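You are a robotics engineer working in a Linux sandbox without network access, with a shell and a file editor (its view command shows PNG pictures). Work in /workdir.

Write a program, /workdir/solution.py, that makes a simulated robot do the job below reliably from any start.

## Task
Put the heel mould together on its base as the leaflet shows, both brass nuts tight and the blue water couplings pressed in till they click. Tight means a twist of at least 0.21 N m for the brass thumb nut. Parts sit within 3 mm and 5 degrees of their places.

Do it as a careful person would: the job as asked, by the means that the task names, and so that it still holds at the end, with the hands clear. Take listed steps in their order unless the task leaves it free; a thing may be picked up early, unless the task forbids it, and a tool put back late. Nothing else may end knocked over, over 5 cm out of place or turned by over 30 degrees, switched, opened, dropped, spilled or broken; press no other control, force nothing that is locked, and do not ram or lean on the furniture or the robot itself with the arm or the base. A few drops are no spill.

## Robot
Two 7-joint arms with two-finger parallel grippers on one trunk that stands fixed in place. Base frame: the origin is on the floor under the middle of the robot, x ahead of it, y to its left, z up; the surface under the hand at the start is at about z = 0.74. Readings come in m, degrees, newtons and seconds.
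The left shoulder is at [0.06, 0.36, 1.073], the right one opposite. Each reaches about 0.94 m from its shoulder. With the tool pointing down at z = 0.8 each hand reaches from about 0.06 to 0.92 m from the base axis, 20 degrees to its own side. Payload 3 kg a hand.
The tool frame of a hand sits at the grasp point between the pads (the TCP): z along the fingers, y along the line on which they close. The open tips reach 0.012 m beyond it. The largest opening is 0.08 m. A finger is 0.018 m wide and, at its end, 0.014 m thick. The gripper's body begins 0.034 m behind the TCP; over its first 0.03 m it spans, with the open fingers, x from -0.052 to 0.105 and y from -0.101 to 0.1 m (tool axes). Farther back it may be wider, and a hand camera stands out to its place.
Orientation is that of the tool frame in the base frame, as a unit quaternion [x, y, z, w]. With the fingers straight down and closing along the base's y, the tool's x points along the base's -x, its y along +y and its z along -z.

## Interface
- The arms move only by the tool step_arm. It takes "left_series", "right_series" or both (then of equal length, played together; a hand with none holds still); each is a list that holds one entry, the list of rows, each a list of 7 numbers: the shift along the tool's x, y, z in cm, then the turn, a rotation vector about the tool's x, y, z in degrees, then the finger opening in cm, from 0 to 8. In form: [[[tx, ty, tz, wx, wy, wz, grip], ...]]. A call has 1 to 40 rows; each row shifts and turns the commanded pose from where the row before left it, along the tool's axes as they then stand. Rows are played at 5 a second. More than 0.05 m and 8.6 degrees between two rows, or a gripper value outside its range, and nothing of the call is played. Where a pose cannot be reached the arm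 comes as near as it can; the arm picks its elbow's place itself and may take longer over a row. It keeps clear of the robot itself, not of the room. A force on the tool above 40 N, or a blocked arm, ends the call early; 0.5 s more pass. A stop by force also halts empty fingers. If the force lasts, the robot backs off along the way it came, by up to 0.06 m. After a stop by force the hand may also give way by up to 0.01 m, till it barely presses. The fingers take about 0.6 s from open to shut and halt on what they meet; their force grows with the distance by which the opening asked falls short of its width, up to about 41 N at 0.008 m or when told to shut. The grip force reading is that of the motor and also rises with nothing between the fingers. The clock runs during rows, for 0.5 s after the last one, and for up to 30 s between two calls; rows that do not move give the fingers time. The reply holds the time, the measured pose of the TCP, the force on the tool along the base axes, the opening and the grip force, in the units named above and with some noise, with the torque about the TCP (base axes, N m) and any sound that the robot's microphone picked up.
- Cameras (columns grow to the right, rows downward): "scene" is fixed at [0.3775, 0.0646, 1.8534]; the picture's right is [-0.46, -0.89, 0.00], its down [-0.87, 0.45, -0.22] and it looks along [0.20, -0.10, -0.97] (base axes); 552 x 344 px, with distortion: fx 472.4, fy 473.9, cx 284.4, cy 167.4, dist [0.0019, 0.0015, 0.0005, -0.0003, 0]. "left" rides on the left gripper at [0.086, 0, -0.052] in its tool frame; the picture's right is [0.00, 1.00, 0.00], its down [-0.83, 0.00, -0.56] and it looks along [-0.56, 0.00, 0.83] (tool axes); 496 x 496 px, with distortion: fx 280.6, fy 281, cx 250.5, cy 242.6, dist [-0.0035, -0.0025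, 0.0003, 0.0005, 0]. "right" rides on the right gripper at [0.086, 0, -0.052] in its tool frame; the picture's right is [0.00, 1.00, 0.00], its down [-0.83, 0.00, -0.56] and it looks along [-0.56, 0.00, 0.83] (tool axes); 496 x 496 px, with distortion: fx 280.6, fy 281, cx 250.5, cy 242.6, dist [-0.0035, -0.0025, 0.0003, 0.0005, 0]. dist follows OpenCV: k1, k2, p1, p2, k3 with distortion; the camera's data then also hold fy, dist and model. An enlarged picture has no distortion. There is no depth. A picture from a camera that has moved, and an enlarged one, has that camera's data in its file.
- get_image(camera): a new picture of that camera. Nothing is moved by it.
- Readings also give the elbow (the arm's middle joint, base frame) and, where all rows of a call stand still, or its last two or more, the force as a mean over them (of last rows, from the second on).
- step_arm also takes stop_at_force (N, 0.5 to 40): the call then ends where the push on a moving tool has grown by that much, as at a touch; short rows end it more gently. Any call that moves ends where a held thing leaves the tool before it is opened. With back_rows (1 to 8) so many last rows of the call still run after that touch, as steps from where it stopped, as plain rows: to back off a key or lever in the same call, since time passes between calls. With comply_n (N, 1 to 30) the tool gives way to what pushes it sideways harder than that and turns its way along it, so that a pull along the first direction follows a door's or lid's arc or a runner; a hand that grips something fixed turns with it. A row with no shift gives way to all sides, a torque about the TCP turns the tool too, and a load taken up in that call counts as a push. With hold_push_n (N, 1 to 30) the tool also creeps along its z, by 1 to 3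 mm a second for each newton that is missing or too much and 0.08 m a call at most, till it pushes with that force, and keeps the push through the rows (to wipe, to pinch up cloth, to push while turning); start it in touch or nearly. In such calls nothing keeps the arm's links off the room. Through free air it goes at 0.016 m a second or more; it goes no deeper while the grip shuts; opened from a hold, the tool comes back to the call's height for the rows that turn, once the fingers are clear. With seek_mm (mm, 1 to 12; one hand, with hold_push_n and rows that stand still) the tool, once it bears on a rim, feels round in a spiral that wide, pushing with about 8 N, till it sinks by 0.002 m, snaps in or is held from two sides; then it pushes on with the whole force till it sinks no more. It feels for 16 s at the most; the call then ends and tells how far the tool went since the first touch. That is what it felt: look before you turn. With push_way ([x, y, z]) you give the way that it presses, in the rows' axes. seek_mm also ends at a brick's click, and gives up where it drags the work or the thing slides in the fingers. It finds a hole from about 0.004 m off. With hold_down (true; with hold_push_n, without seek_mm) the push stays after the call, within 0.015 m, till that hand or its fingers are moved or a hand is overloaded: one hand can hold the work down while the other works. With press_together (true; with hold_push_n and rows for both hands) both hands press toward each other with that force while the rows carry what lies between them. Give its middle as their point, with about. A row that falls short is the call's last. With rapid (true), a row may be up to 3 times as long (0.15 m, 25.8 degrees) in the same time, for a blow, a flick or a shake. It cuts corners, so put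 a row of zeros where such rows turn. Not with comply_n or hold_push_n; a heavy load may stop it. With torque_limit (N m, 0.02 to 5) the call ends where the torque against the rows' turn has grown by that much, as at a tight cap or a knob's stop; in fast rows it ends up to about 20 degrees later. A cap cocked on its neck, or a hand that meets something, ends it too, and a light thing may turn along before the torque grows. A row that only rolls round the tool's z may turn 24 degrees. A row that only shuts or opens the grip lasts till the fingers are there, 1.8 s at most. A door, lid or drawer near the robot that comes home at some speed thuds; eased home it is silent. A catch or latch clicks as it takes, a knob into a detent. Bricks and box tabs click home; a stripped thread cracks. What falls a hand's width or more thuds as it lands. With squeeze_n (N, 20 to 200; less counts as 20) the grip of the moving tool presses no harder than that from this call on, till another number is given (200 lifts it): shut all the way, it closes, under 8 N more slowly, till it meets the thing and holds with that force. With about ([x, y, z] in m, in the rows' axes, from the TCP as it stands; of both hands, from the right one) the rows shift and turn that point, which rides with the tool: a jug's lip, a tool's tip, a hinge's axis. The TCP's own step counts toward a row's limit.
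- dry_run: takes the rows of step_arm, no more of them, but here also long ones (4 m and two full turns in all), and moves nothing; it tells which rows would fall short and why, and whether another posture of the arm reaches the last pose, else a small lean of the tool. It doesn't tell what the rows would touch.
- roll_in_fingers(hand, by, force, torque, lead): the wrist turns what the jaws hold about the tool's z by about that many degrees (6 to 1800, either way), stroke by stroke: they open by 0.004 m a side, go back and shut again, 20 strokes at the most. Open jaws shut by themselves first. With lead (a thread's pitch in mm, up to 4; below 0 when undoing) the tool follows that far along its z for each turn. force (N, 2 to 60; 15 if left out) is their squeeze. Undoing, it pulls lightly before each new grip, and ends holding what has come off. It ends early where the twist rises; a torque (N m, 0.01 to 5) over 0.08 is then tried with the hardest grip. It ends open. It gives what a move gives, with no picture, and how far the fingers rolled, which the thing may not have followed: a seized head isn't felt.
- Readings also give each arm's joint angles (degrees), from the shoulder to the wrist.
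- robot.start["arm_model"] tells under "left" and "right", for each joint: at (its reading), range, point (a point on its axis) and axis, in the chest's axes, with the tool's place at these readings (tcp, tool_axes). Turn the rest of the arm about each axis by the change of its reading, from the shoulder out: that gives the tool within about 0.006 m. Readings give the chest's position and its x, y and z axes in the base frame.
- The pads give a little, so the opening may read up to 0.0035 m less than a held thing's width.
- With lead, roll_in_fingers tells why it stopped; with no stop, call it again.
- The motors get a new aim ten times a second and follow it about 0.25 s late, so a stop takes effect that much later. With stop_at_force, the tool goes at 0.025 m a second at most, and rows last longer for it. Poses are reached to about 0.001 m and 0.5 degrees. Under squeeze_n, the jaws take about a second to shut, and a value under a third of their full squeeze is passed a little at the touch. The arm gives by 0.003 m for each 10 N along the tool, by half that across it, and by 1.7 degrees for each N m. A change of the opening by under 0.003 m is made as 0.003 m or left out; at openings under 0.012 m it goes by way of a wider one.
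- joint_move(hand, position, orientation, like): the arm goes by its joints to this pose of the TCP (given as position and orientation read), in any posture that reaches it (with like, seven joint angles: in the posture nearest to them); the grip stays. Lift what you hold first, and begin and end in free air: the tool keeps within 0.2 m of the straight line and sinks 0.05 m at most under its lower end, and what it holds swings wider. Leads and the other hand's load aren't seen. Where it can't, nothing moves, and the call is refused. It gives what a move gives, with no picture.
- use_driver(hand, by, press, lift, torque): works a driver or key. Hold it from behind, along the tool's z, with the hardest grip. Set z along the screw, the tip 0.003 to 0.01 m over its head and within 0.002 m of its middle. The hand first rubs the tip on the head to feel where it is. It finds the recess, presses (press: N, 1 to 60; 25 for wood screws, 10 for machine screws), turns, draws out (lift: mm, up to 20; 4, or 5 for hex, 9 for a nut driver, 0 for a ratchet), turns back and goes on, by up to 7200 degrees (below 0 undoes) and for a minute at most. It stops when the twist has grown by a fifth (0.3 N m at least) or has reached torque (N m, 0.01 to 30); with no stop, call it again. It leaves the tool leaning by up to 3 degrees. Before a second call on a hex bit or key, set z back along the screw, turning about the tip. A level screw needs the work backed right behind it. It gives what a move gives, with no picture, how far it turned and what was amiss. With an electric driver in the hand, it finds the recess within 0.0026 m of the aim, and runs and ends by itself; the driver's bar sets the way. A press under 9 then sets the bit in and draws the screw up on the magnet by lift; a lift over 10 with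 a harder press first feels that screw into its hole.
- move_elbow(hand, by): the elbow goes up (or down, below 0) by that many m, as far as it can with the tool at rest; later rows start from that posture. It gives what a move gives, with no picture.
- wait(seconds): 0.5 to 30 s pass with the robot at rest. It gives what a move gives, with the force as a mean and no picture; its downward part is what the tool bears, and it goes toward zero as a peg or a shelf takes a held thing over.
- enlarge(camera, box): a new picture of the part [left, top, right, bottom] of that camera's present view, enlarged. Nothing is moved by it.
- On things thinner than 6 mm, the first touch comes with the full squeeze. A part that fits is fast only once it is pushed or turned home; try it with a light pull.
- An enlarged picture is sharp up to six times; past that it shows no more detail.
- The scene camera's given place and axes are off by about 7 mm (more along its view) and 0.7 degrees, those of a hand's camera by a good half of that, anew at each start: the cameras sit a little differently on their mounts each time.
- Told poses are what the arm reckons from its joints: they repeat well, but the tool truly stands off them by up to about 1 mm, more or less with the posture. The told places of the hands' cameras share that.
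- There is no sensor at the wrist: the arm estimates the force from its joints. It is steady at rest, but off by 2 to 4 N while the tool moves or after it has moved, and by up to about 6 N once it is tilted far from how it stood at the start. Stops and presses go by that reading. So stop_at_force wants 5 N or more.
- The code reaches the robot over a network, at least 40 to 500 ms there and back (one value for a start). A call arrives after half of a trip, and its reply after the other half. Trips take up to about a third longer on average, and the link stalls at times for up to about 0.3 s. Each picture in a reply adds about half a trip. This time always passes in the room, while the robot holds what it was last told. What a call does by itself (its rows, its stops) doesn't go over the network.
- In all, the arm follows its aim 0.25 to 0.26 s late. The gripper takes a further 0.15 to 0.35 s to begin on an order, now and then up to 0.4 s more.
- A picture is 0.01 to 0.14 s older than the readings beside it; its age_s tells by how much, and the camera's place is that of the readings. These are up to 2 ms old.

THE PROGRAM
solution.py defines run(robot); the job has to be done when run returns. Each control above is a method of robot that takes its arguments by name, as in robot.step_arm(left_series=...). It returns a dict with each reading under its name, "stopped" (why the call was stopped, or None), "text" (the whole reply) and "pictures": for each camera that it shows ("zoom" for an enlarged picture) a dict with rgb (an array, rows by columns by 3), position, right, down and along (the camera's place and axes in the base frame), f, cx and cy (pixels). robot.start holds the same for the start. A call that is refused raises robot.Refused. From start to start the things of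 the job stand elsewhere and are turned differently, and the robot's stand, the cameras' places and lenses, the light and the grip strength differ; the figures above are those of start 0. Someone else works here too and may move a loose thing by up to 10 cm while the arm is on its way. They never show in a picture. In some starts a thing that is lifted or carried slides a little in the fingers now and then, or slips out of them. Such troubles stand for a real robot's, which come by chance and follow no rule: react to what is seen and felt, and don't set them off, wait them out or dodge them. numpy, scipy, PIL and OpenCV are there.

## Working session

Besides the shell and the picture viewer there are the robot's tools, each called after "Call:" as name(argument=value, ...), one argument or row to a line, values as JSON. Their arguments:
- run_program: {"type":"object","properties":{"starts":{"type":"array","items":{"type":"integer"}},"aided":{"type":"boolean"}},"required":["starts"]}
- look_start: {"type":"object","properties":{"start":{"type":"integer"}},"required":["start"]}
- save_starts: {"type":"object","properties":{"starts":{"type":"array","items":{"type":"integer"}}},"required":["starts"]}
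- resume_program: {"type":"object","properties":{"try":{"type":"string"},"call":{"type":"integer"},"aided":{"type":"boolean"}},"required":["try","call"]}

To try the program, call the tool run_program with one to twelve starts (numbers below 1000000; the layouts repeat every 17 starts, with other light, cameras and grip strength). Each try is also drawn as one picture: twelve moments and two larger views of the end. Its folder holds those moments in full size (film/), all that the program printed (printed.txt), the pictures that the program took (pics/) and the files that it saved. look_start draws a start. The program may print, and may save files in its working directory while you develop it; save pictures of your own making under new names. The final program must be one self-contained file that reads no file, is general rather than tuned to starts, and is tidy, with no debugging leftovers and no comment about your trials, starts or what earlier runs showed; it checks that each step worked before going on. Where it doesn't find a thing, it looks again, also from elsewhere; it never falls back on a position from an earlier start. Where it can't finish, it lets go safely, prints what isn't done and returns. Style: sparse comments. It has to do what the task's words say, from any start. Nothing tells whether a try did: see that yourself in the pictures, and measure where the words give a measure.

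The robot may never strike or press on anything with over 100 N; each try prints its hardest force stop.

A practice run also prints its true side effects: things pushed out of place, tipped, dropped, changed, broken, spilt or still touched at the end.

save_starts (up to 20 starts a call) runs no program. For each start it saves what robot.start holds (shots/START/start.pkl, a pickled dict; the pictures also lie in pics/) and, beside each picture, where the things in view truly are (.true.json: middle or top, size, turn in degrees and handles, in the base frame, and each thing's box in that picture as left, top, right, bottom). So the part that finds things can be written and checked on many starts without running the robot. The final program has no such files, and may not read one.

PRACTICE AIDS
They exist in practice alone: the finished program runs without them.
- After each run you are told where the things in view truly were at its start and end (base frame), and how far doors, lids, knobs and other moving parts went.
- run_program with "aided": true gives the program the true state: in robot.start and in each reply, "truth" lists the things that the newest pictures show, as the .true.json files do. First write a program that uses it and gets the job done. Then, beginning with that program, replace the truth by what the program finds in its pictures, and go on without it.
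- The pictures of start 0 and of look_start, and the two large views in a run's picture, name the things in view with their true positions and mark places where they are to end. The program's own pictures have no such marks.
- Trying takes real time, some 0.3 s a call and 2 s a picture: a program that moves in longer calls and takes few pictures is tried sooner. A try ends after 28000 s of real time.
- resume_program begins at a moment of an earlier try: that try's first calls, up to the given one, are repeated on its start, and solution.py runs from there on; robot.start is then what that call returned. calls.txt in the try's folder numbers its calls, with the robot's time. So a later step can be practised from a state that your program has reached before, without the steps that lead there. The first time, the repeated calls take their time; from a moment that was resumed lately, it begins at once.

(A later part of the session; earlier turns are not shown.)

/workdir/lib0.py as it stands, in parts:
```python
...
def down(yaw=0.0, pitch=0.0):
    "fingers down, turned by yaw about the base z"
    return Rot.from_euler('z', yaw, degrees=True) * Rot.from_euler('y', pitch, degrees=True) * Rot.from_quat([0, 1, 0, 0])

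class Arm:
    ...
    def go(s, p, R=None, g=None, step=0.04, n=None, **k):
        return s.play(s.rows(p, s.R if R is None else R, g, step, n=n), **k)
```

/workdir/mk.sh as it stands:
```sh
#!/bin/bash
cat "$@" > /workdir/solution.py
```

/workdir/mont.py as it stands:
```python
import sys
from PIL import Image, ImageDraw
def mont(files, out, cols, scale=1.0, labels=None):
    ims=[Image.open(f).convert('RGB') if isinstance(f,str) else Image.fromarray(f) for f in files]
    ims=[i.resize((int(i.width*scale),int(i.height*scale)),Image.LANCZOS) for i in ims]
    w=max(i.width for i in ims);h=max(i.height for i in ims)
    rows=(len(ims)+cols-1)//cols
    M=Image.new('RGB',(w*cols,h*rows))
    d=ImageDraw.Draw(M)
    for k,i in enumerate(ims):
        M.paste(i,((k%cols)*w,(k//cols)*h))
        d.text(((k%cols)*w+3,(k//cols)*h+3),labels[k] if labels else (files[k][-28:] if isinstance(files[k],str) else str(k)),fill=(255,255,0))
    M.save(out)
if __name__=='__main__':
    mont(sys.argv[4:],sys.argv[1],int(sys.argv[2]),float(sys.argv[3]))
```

View /workdir/runs/003_start0/film.png

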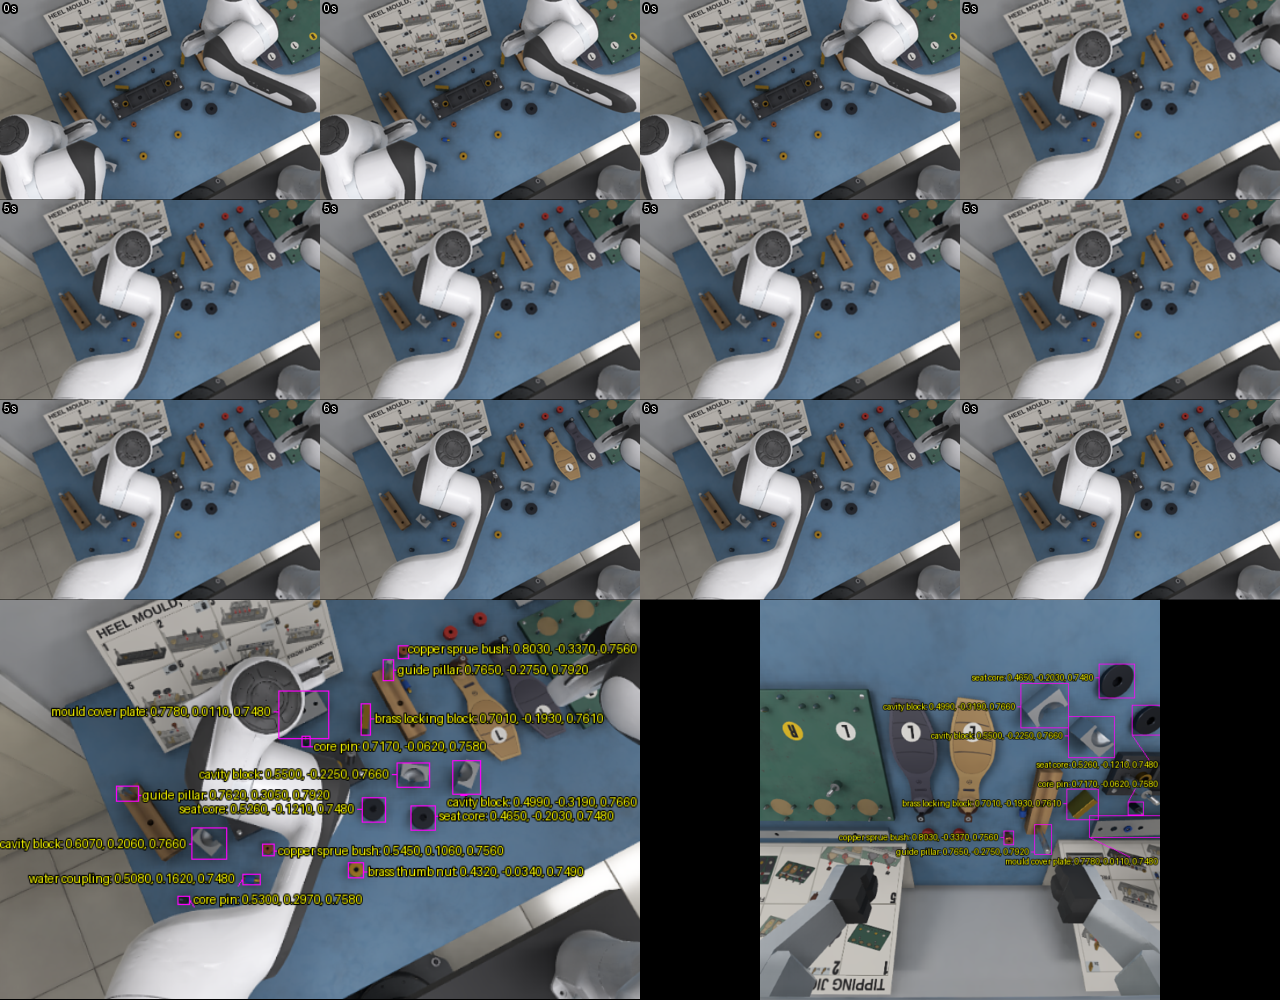

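View /workdir/v/a.png

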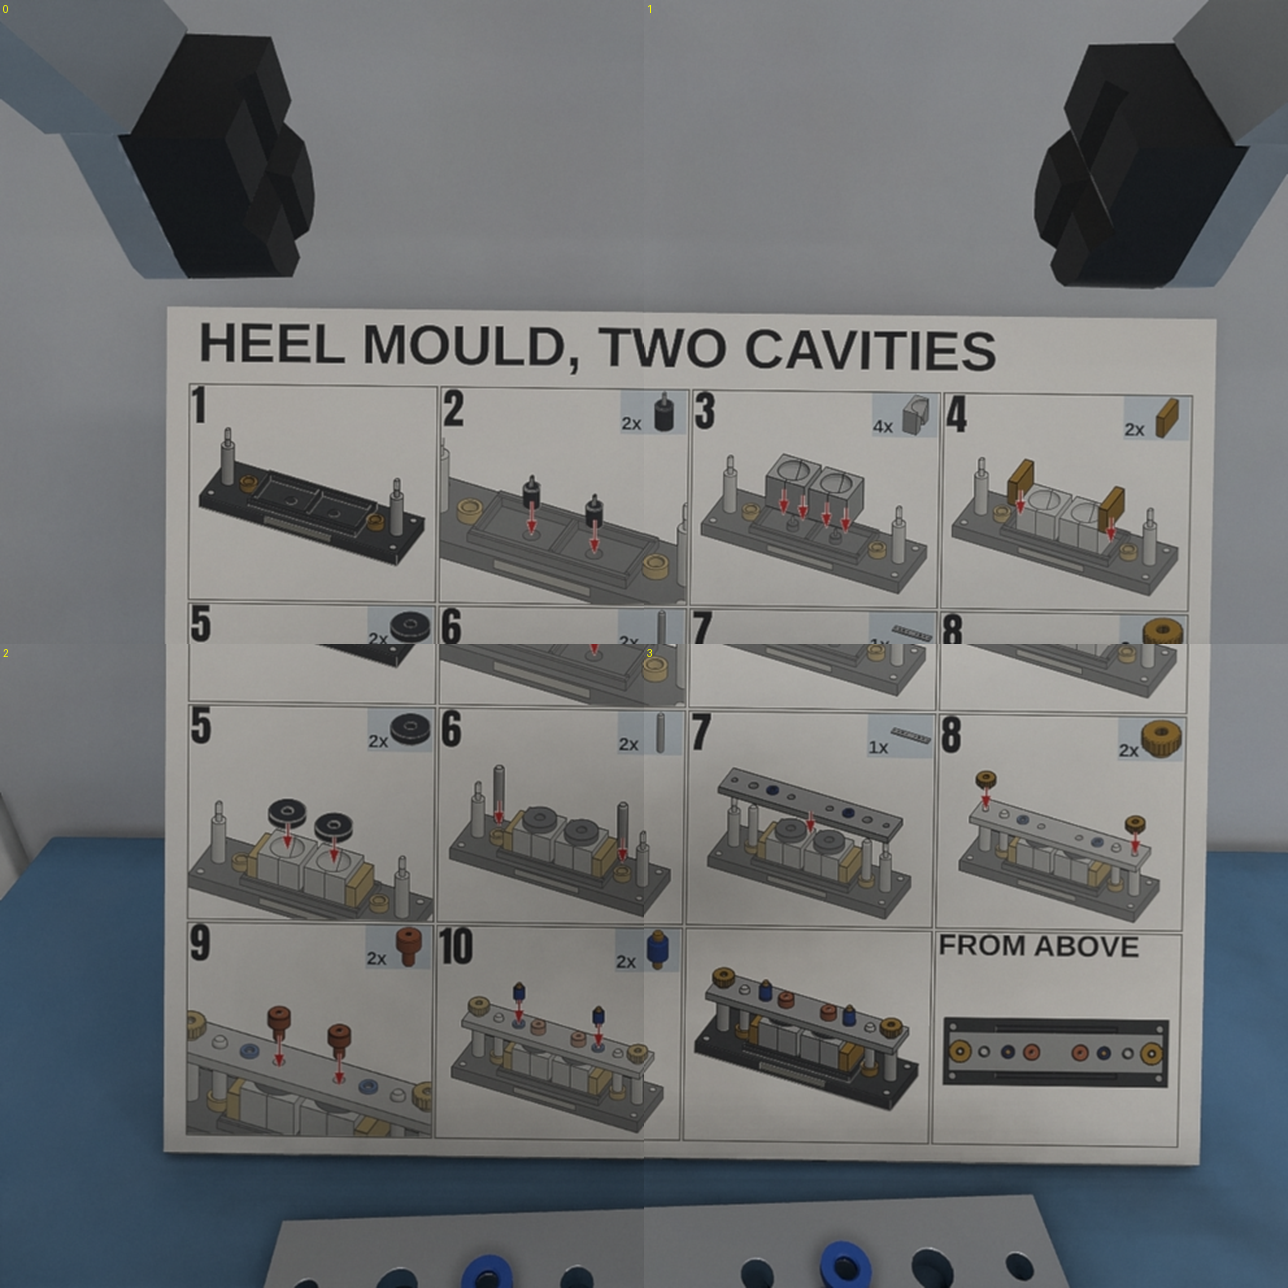

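```bash
cd /workdir; cat >> lib0.py <<'E'

CAM = np.array([0.086, 0, -0.052]); ALONG = np.array([-0.5626, 0, 0.8267])
def aim(arm, target, dist, yaw=0.0, pitch=0.0, g=None):
    R = down(yaw, pitch)
    cam = np.array(target) - dist * R.apply(ALONG)
    return arm.go(cam - R.apply(CAM), R, g)
def proj(pic, P):
    d = np.array(P) - pic['position']
    return pic['cx'] + pic['f'] * (d @ pic['right']) / (d @ pic['along']), pic['cy'] + pic.get('fy', pic['f']) * (d @ pic['down']) / (d @ pic['along'])
def campic(r, side):
    p = np.array(r[side + '_position']); R = Rot.from_quat(r[side + '_orientation'])
    return dict(position=p + R.apply(CAM), right=R.apply([0, 1, 0]), down=R.apply([-0.8267, 0, -0.5626]), along=R.apply(ALONG), f=280.6, cx=250.5, cy=242.6)
def zoom(arm, P, size, name=None):
    c = campic(arm.last, arm.side)
    u, v = proj(c, P); h = max(41.5, size / 2 * c['f'] / ((np.array(P) - c['position']) @ c['along']))
    h = min(h, 247)
    u = np.clip(u, h, 495 - h); v = np.clip(v, h, 495 - h)
    r = arm.robot.enlarge(camera=arm.side, box=[int(u - h), int(v - h), int(u + h), int(v + h)])
    z = r['pictures']['zoom']
    if name:
        Image.fromarray(z['rgb']).save(name + '.png')
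        pickle.dump(r, open(name + '.pkl', 'wb'))
    return r
E
cat > e1.py <<'E'

def run(robot):
    L=Arm(robot,'left'); R=Arm(robot,'right')
    R.go([0.5,-0.45,1.1])
    r=L.go([0.70,0.02,1.10],down(0,-25))
    for j,y in enumerate((235,168,100)):
        for i,x in enumerate((345,271,197,123)):
            r=robot.enlarge(camera='left',box=[x-41,y+4-41,x+42,y+4+42])
            Image.fromarray(r['pictures']['zoom']['rgb'][::-1,::-1]).save(f'leaf{j}{i}.png')
    B=[0.645,0.005,0.76]
    aim(L,B,0.33,0,0); zoom(L,B,0.36,'base0')
    for k,y in enumerate((-0.11,-0.035,0.04,0.115)):
        zoom(L,[0.645,y,0.77],0.12,f'base1{k}')
    aim(L,B,0.33,0,34); zoom(L,B,0.36,'base2')
    for k,y in enumerate((-0.11,-0.035,0.04,0.115)):
        zoom(L,[0.645,y,0.77],0.12,f'base3{k}')
    for t in robot.start['truth']:
        pass
    parts={'pin':[0.53,0.297,0.758],'cav':[0.442,0.255,0.766],'cav2':[0.607,0.206,0.766],'lock':[0.701,0.085,0.761],'seat':[0.526,-0.121,0.748],'pillar':[0.762,0.305,0.792],'sprue':[0.545,0.106,0.756],'nut':[0.418,0.125,0.749],'coup':[0.508,0.162,0.748]}
    for n,P in parts.items():
        aim(L,P,0.27,0,-10); r=zoom(L,P,0.13 if n=='pillar' else 0.08,n)
    print(r['truth'])
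E
./mk.sh lib0.py e1.py
```

```text
(no output)
```

Call:
run_program(
  starts=[0],
  aided=true,
)

```text
start 0: the program ran to its end; ended at 42 s after 44 calls; force stops 0; side effects: none; picture: runs/004_start0/film.png
truly, at the start (base frame, m): mould cover plate middle [0.778, 0.011, 0.748], turned -87.0 degrees; core pin middle [0.53, 0.297, 0.758], turned -72.0 degrees; cavity block middle [0.442, 0.255, 0.766], turned -45.0 degrees; cavity block middle [0.607, 0.206, 0.766], turned 114.0 degrees; brass locking block middle [0.701, 0.085, 0.761], turned 149.0 degrees; seat core middle [0.526, -0.121, 0.748], turned -84.0 degrees; guide pillar middle [0.762, 0.305, 0.792], turned -80.0 degrees; copper sprue bush middle [0.545, 0.106, 0.756], turned 67.0 degrees; core pin middle [0.717, -0.062, 0.758], turned -55.0 degrees; cavity block middle [0.55, -0.225, 0.766], turned -36.0 degrees; cavity block middle [0.499, -0.319, 0.766], turned -139.0 degrees; brass locking block middle [0.701, -0.193, 0.761], turned 58.0 degrees; seat core middle [0.465, -0.203, 0.748], turned 34.0 degrees; guide pillar middle [0.765, -0.275, 0.792], turned -90.0 degrees; copper sprue bush middle [0.803, -0.337, 0.756], turned 126.0 degrees; brass thumb nut middle [0.418, 0.125, 0.749], turned -39.0 degrees
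truly, at the end (base frame, m): mould cover plate middle [0.778, 0.011, 0.748], turned -87.0 degrees; core pin middle [0.53, 0.297, 0.758], turned -72.0 degrees; cavity block middle [0.442, 0.255, 0.766], turned -45.0 degrees; cavity block middle [0.607, 0.206, 0.766], turned 114.0 degrees; brass locking block middle [0.701, 0.085, 0.761], turned 149.0 degrees; seat core middle [0.526, -0.121, 0.748], turned -84.0 degrees; guide pillar middle [0.762, 0.305, 0.792], turned -80.0 degrees; copper sprue bush middle [0.545, 0.106, 0.756], turned 67.0 degrees; core pin middle [0.717, -0.062, 0.758], turned -55.0 degrees; cavity block middle [0.55, -0.225, 0.766], turned -36.0 degrees; cavity block middle [0.499, -0.319, 0.766], turned -139.0 degrees; brass locking block middle [0.701, -0.193, 0.761], turned 58.0 degrees; seat core middle [0.465, -0.203, 0.748], turned 34.0 degrees; guide pillar middle [0.765, -0.275, 0.792], turned -90.0 degrees; copper sprue bush middle [0.803, -0.337, 0.756], turned 126.0 degrees; brass thumb nut middle [0.418, 0.125, 0.749], turned -39.0 degrees
[{'name': 'mould cover plate', 'centre': [0.778, 0.011, 0.748], 'size': [0.286, 0.052, 0.016], 'yaw': -87.0, 'tilt': 0, 'foot_top_z': [0.74, 0.756]}, {'name': 'core pin', 'centre': [0.53, 0.297, 0.758], 'size': [0.016, 0.016, 0.036], 'yaw': -72.0, 'tilt': 0, 'foot_top_z': [0.74, 0.776]}, {'name': 'cavity block', 'centre': [0.442, 0.255, 0.766], 'size': [0.029, 0.054, 0.052], 'yaw': -45.0, 'tilt': 0, 'foot_top_z': [0.74, 0.792]}, {'name': 'cavity block', 'centre': [0.607, 0.206, 0.766], 'size': [0.029, 0.054, 0.052], 'yaw': 114.0, 'tilt': 0, 'foot_top_z': [0.74, 0.792]}, {'name': 'brass locking block', 'centre': [0.701, 0.085, 0.761], 'size': [0.014, 0.054, 0.042], 'yaw': 149.0, 'tilt': 0, 'foot_top_z':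 [0.74, 0.782]}, {'name': 'seat core', 'centre': [0.526, -0.121, 0.748], 'size': [0.048, 0.048, 0.016], 'yaw': -84.0, 'tilt': 0, 'foot_top_z': [0.74, 0.757]}, {'name': 'guide pillar', 'centre': [0.762, 0.305, 0.792], 'size': [0.014, 0.014, 0.096], 'yaw': -80.0, 'tilt': 0, 'foot_top_z': [0.744, 0.84]}, {'name': 'copper sprue bush', 'centre': [0.545, 0.106, 0.756], 'size': [0.022, 0.022, 0.033], 'yaw': 67.0, 'tilt': 0, 'foot_top_z': [0.74, 0.773]}, {'name': 'core pin', 'centre': [0.717, -0.062, 0.758], 'size': [0.016, 0.016, 0.036], 'yaw': -55.0, 'tilt': 0, 'foot_top_z': [0.74, 0.776]}, {'name': 'cavity block', 'centre': [0.55, -0.225, 0.766], 'size': [0.029, 0.054, 0.052], 'yaw': -36.0, 'tilt': 0, 'foot_top_z': [0.74, 0.792]}, {'name': 'cavity block', 'centre': [0.499, -0.319, 0.766], 'size': [0.029, 0.054, 0.052], 'yaw': -139.0, 'tilt': 0, 'foot_top_z': [0.74, 0.792]}, {'name': 'brass locking block', 'centre': [0.701, -0.193, 0.761], 'size': [0.014, 0.054, 0.042], 'yaw': 58.0, 'tilt': 0, 'foot_top_z': [0.74, 0.782]}, {'name': 'seat core', 'centre': [0.465, -0.203, 0.748], 'size': [0.048, 0.048, 0.016], 'yaw': 34.0, 'tilt': 0, 'foot_top_z': [0.74, 0.757]}, {'name': 'guide pillar', 'centre': [0.765, -0.275, 0.792], 'size': [0.014, 0.014, 0.096], 'yaw': -90.0, 'tilt': 0, 'foot_top_z': [0.744, 0.84]}, {'name': 'copper sprue bush', 'centre': [0.803, -0.337, 0.756], 'size': [0.022, 0.022, 0.033], 'yaw': 126.0, 'tilt': 0, 'foot_top_z': [0.74, 0.773]}, {'name': 'brass thumb nut', 'centre': [0.418, 0.125, 0.749], 'size': [0.03, 0.03, 0.019], 'yaw': -39.0, 'tilt': 0, 'foot_top_z': [0.74, 0.759]}]
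```

```bash
cd /workdir; ls runs/004_start0; D=runs/004_start0; python3 mont.py v/a.png 3 1 $D/leaf0{0,1,2,3}.png $D/leaf1{0,1}.png;  python3 mont.py v/b.png 3 1 $D/leaf1{2,3}.png $D/leaf2{0,1,2,3}.png
```

```text
base0.pkl
base0.png
base10.pkl
base10.png
base11.pkl
base11.png
base12.pkl
base12.png
base13.pkl
base13.png
base2.pkl
base2.png
base30.pkl
base30.png
base31.pkl
base31.png
base32.pkl
base32.png
base33.pkl
base33.png
calls.txt
cav.pkl
cav.png
cav2.pkl
cav2.png
coup.pkl
coup.png
film
film.png
leaf00.png
leaf01.png
leaf02.png
leaf03.png
leaf10.png
leaf11.png
leaf12.png
leaf13.png
leaf20.png
leaf21.png
leaf22.png
leaf23.png
lock.pkl
lock.png
nut.pkl
nut.png
pics
pillar.pkl
pillar.png
pin.pkl
pin.png
printed.txt
seat.pkl
seat.png
solution.py
sprue.pkl
sprue.png
```

View /workdir/v/a.png

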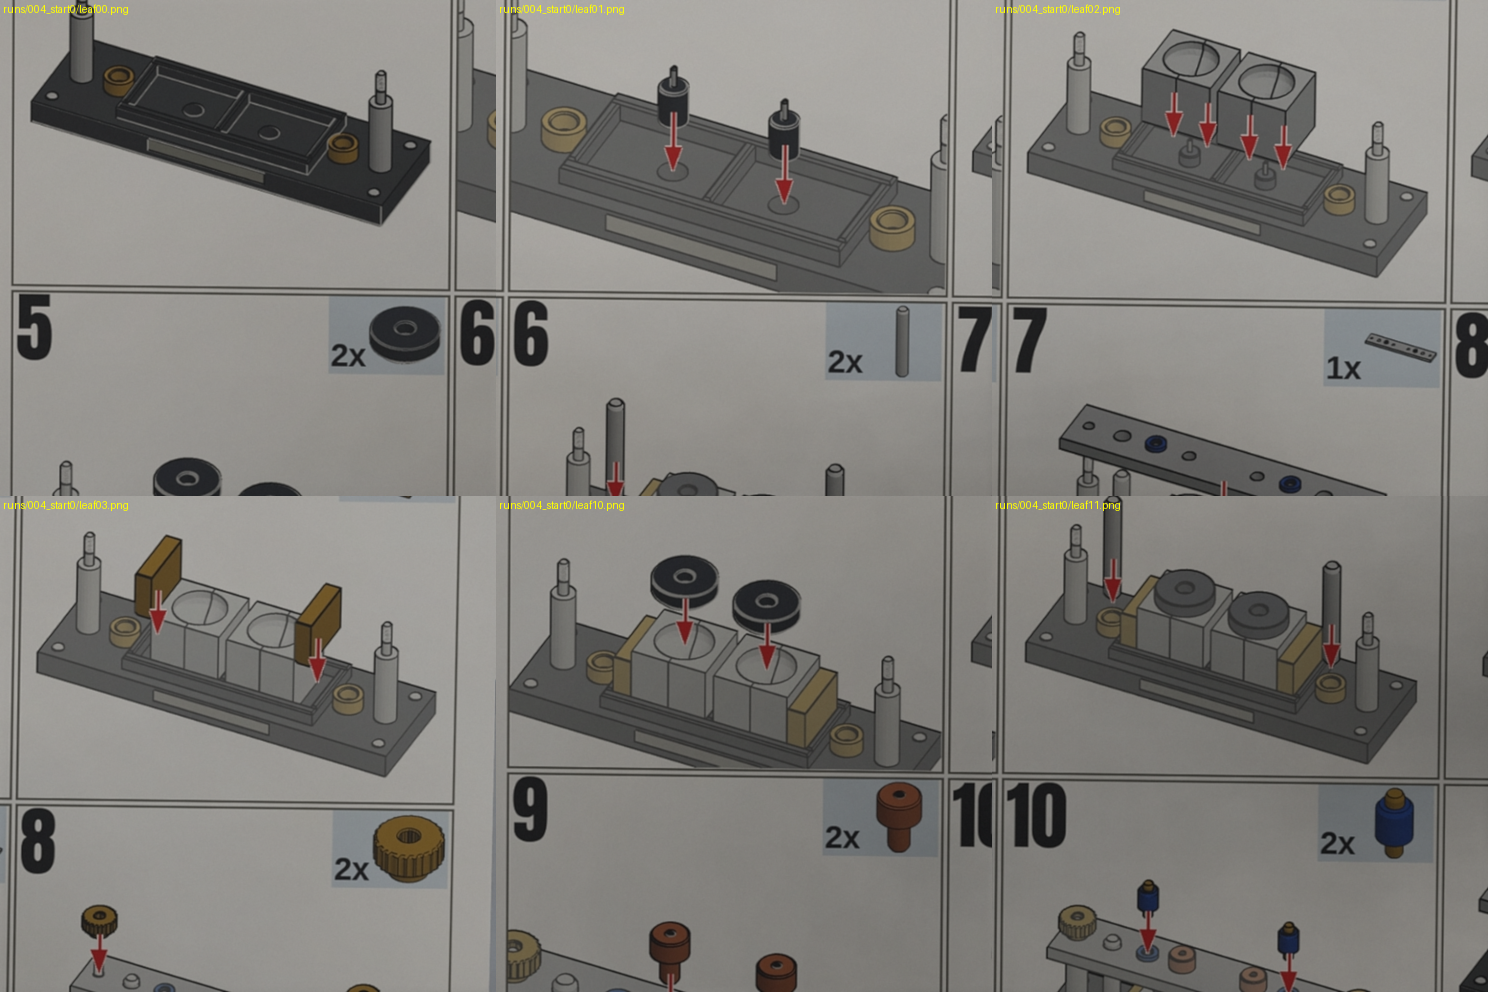

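View /workdir/v/b.png

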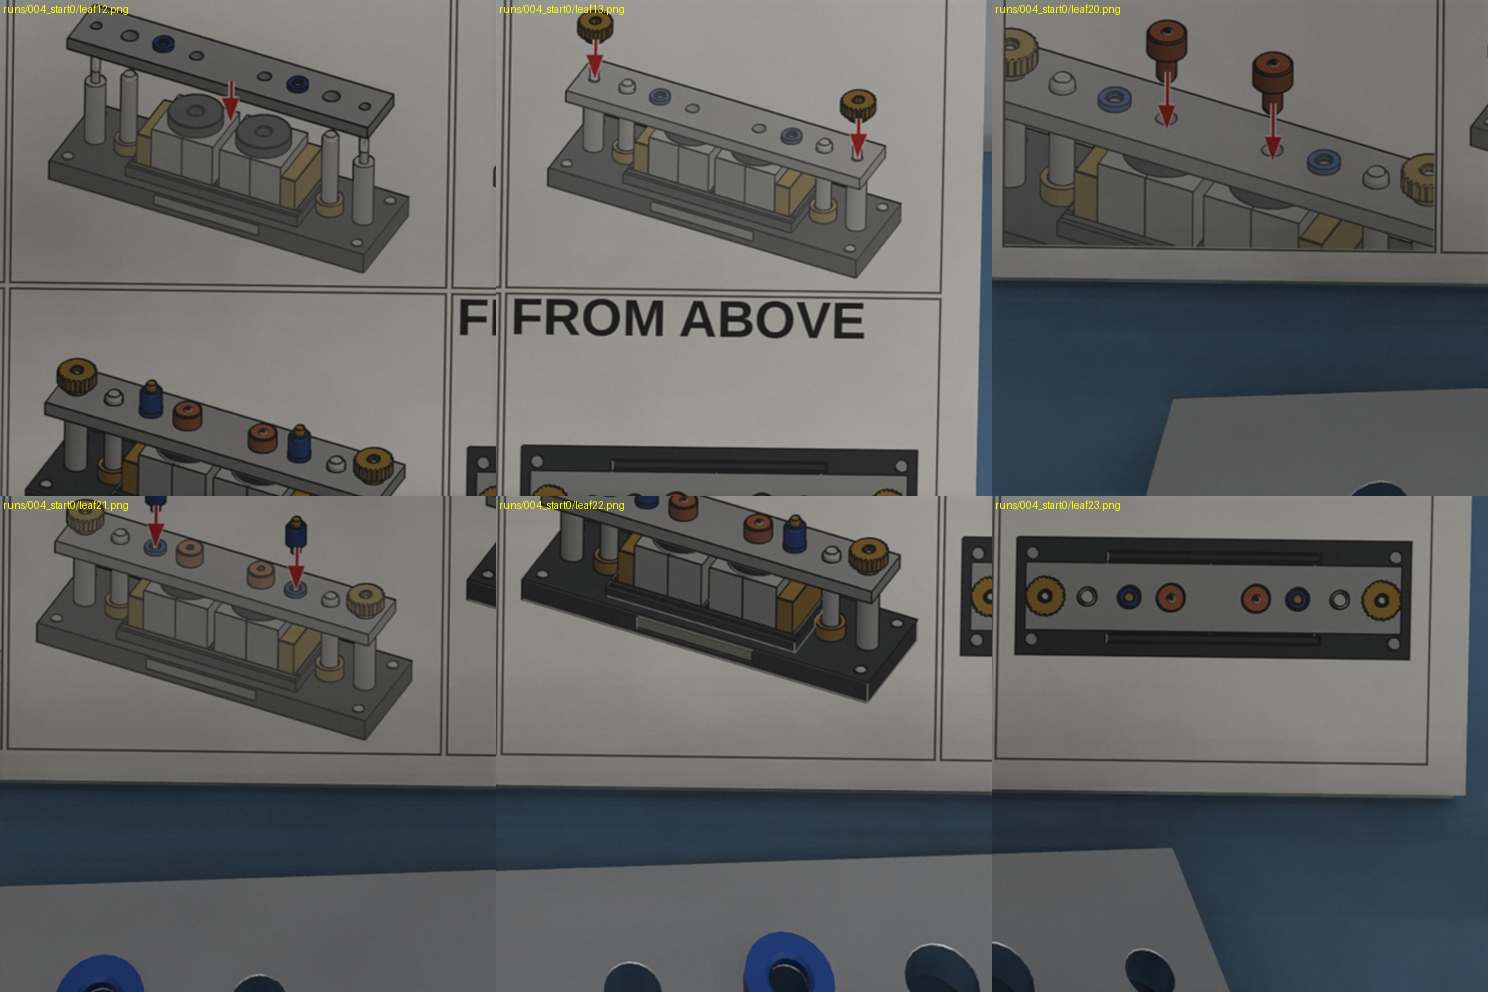

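```bash
cd /workdir; cat > rot.py <<'E'
import sys,numpy as np
from PIL import Image
from mont import mont
fs=sys.argv[4:]
mont([np.array(Image.open(f).convert('RGB'))[::-1,::-1].copy() for f in fs],sys.argv[1],int(sys.argv[2]),float(sys.argv[3]),[f.split('/')[-1] for f in fs])
E
D=runs/004_start0; python3 rot.py v/a.png 3 1 $D/{pin,cav,cav2,lock,seat,pillar,sprue,nut,coup}.png;  python3 rot.py v/b.png 4 0.9 $D/base1{3,2,1,0}.png $D/base3{3,2,1,0}.png $D/base{0,2}.png
```

```text
(no output)
```

View /workdir/v/a.png

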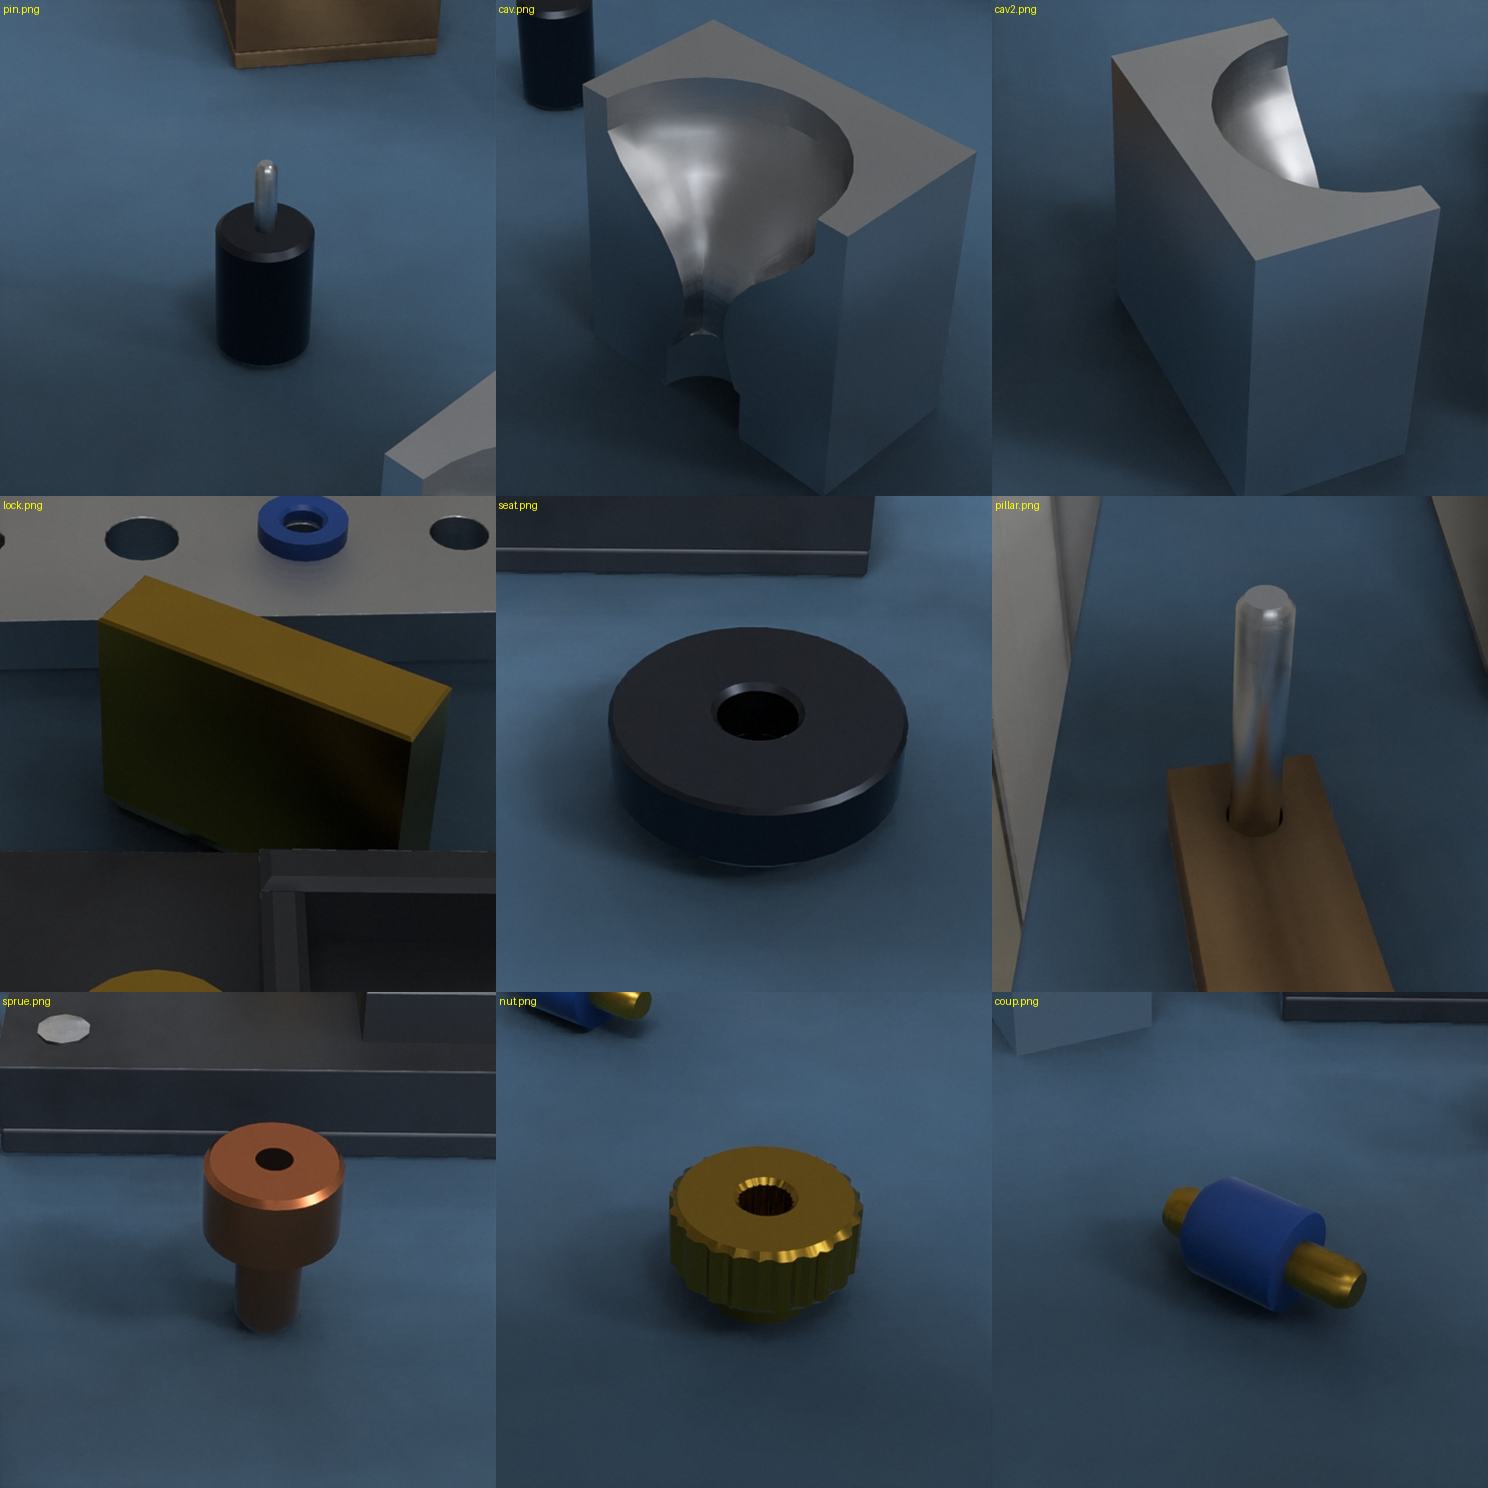

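View /workdir/v/b.png

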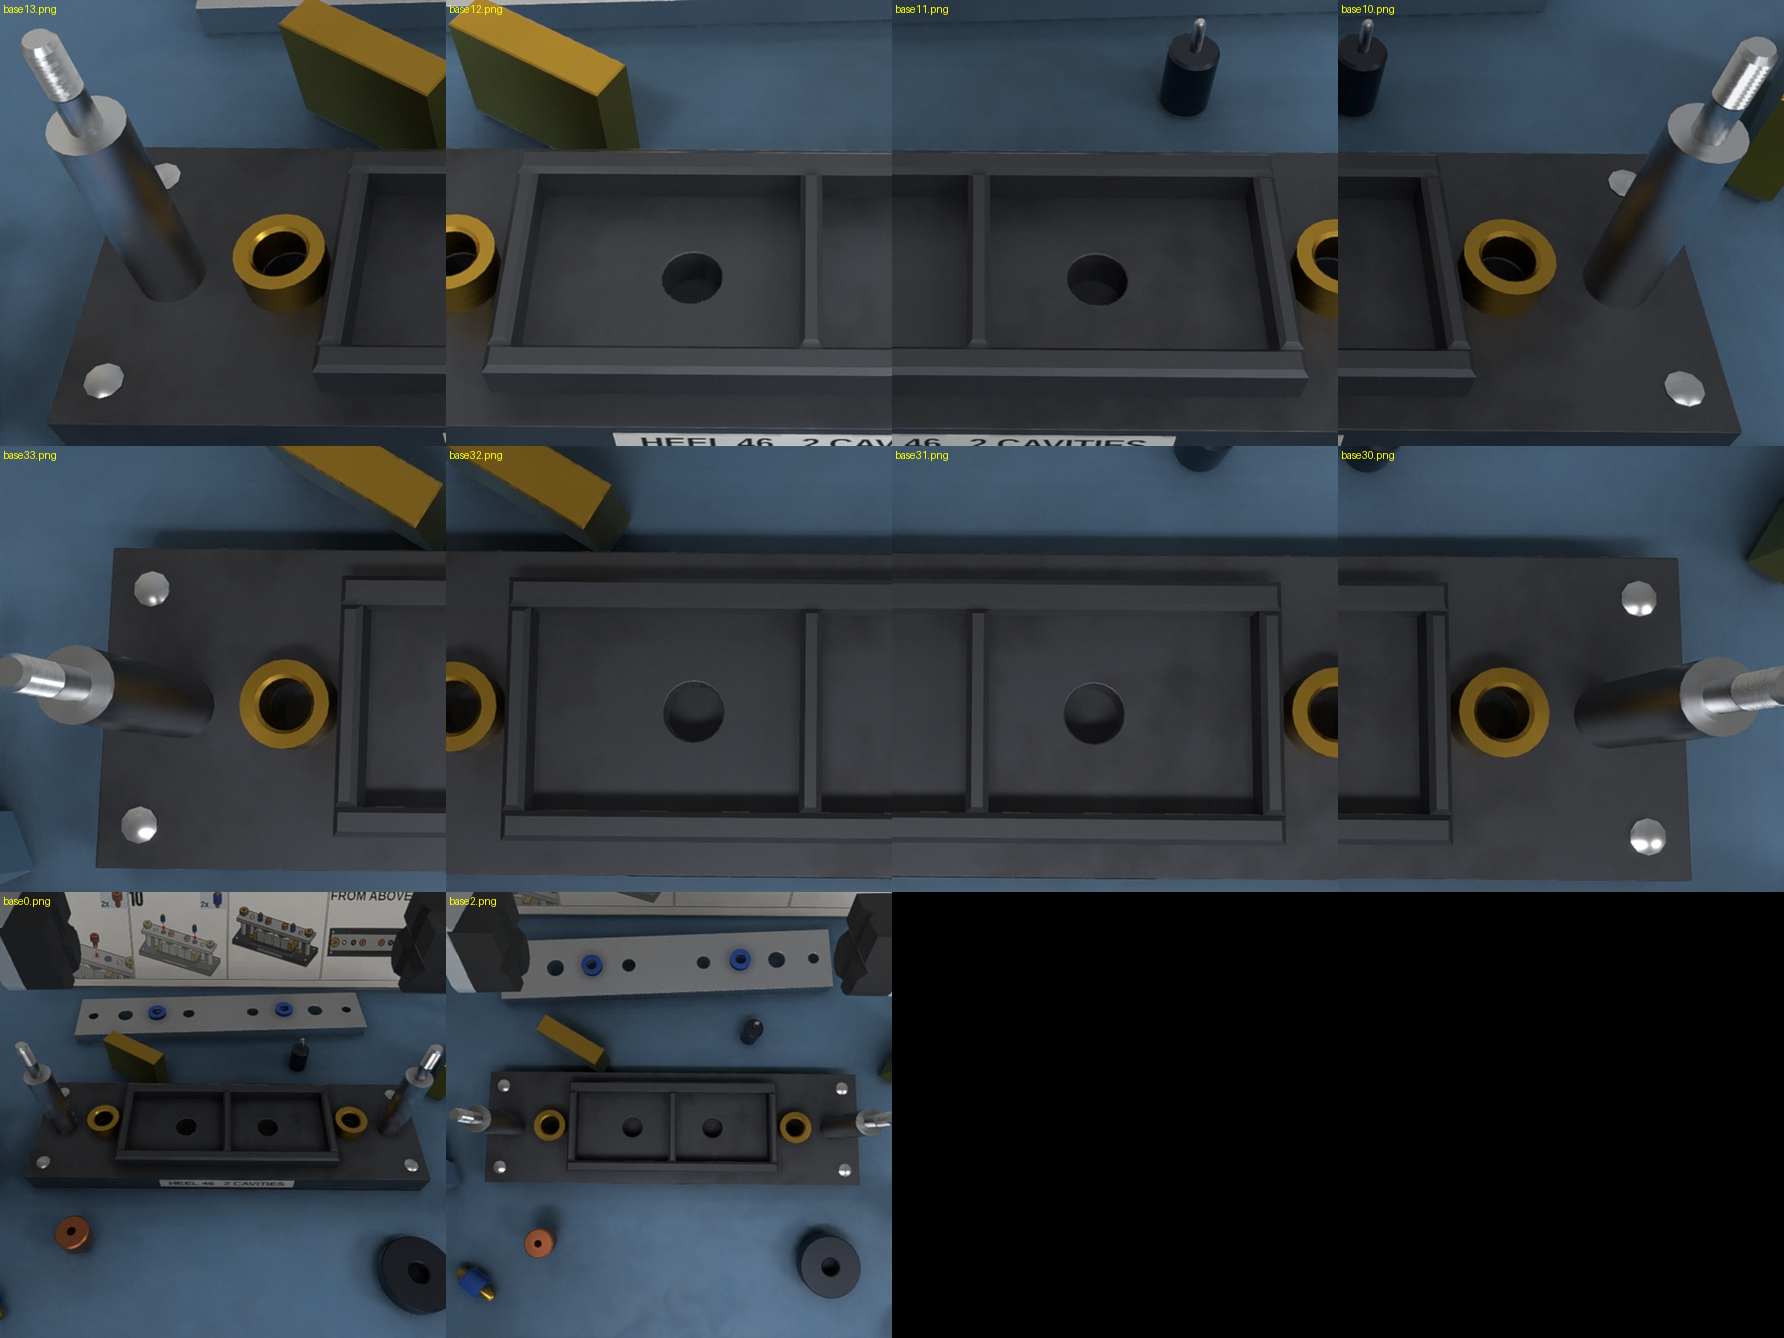

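```bash
cd /workdir
cat > e1.py <<'E'

def camat(arm, C, yaw=0, pitch=34.2):
    R = down(yaw, pitch)
    return arm.go(np.array(C) - R.apply(CAM), R)
def run(robot):
    L=Arm(robot,'left'); R=Arm(robot,'right')
    pl=[t for t in robot.start['truth'] if 'plate' in t['name']][0]['centre']
    bx,by=pl[0]-0.13,pl[1]
    out=[]
    def shot(arm,quads):
        r=robot.get_image(camera=arm.side); out.append(r)
        for b in quads:
            out.append(robot.enlarge(camera=arm.side,box=b))
    Q=[[0,70,260,330],[236,70,496,330]]
    for a,o,s in ((L,R,1),(R,L,-1)):
        o.go([0.45,-s*0.5,1.15],down())
        for dx in (-0.1,0.17):
            camat(a,[bx+dx,by+s*0.17,1.16])
            shot(a,Q)
    pickle.dump((robot.start,out),open('survey.pkl','wb'))
E
./mk.sh lib0.py e1.py
```

```text
(no output)
```

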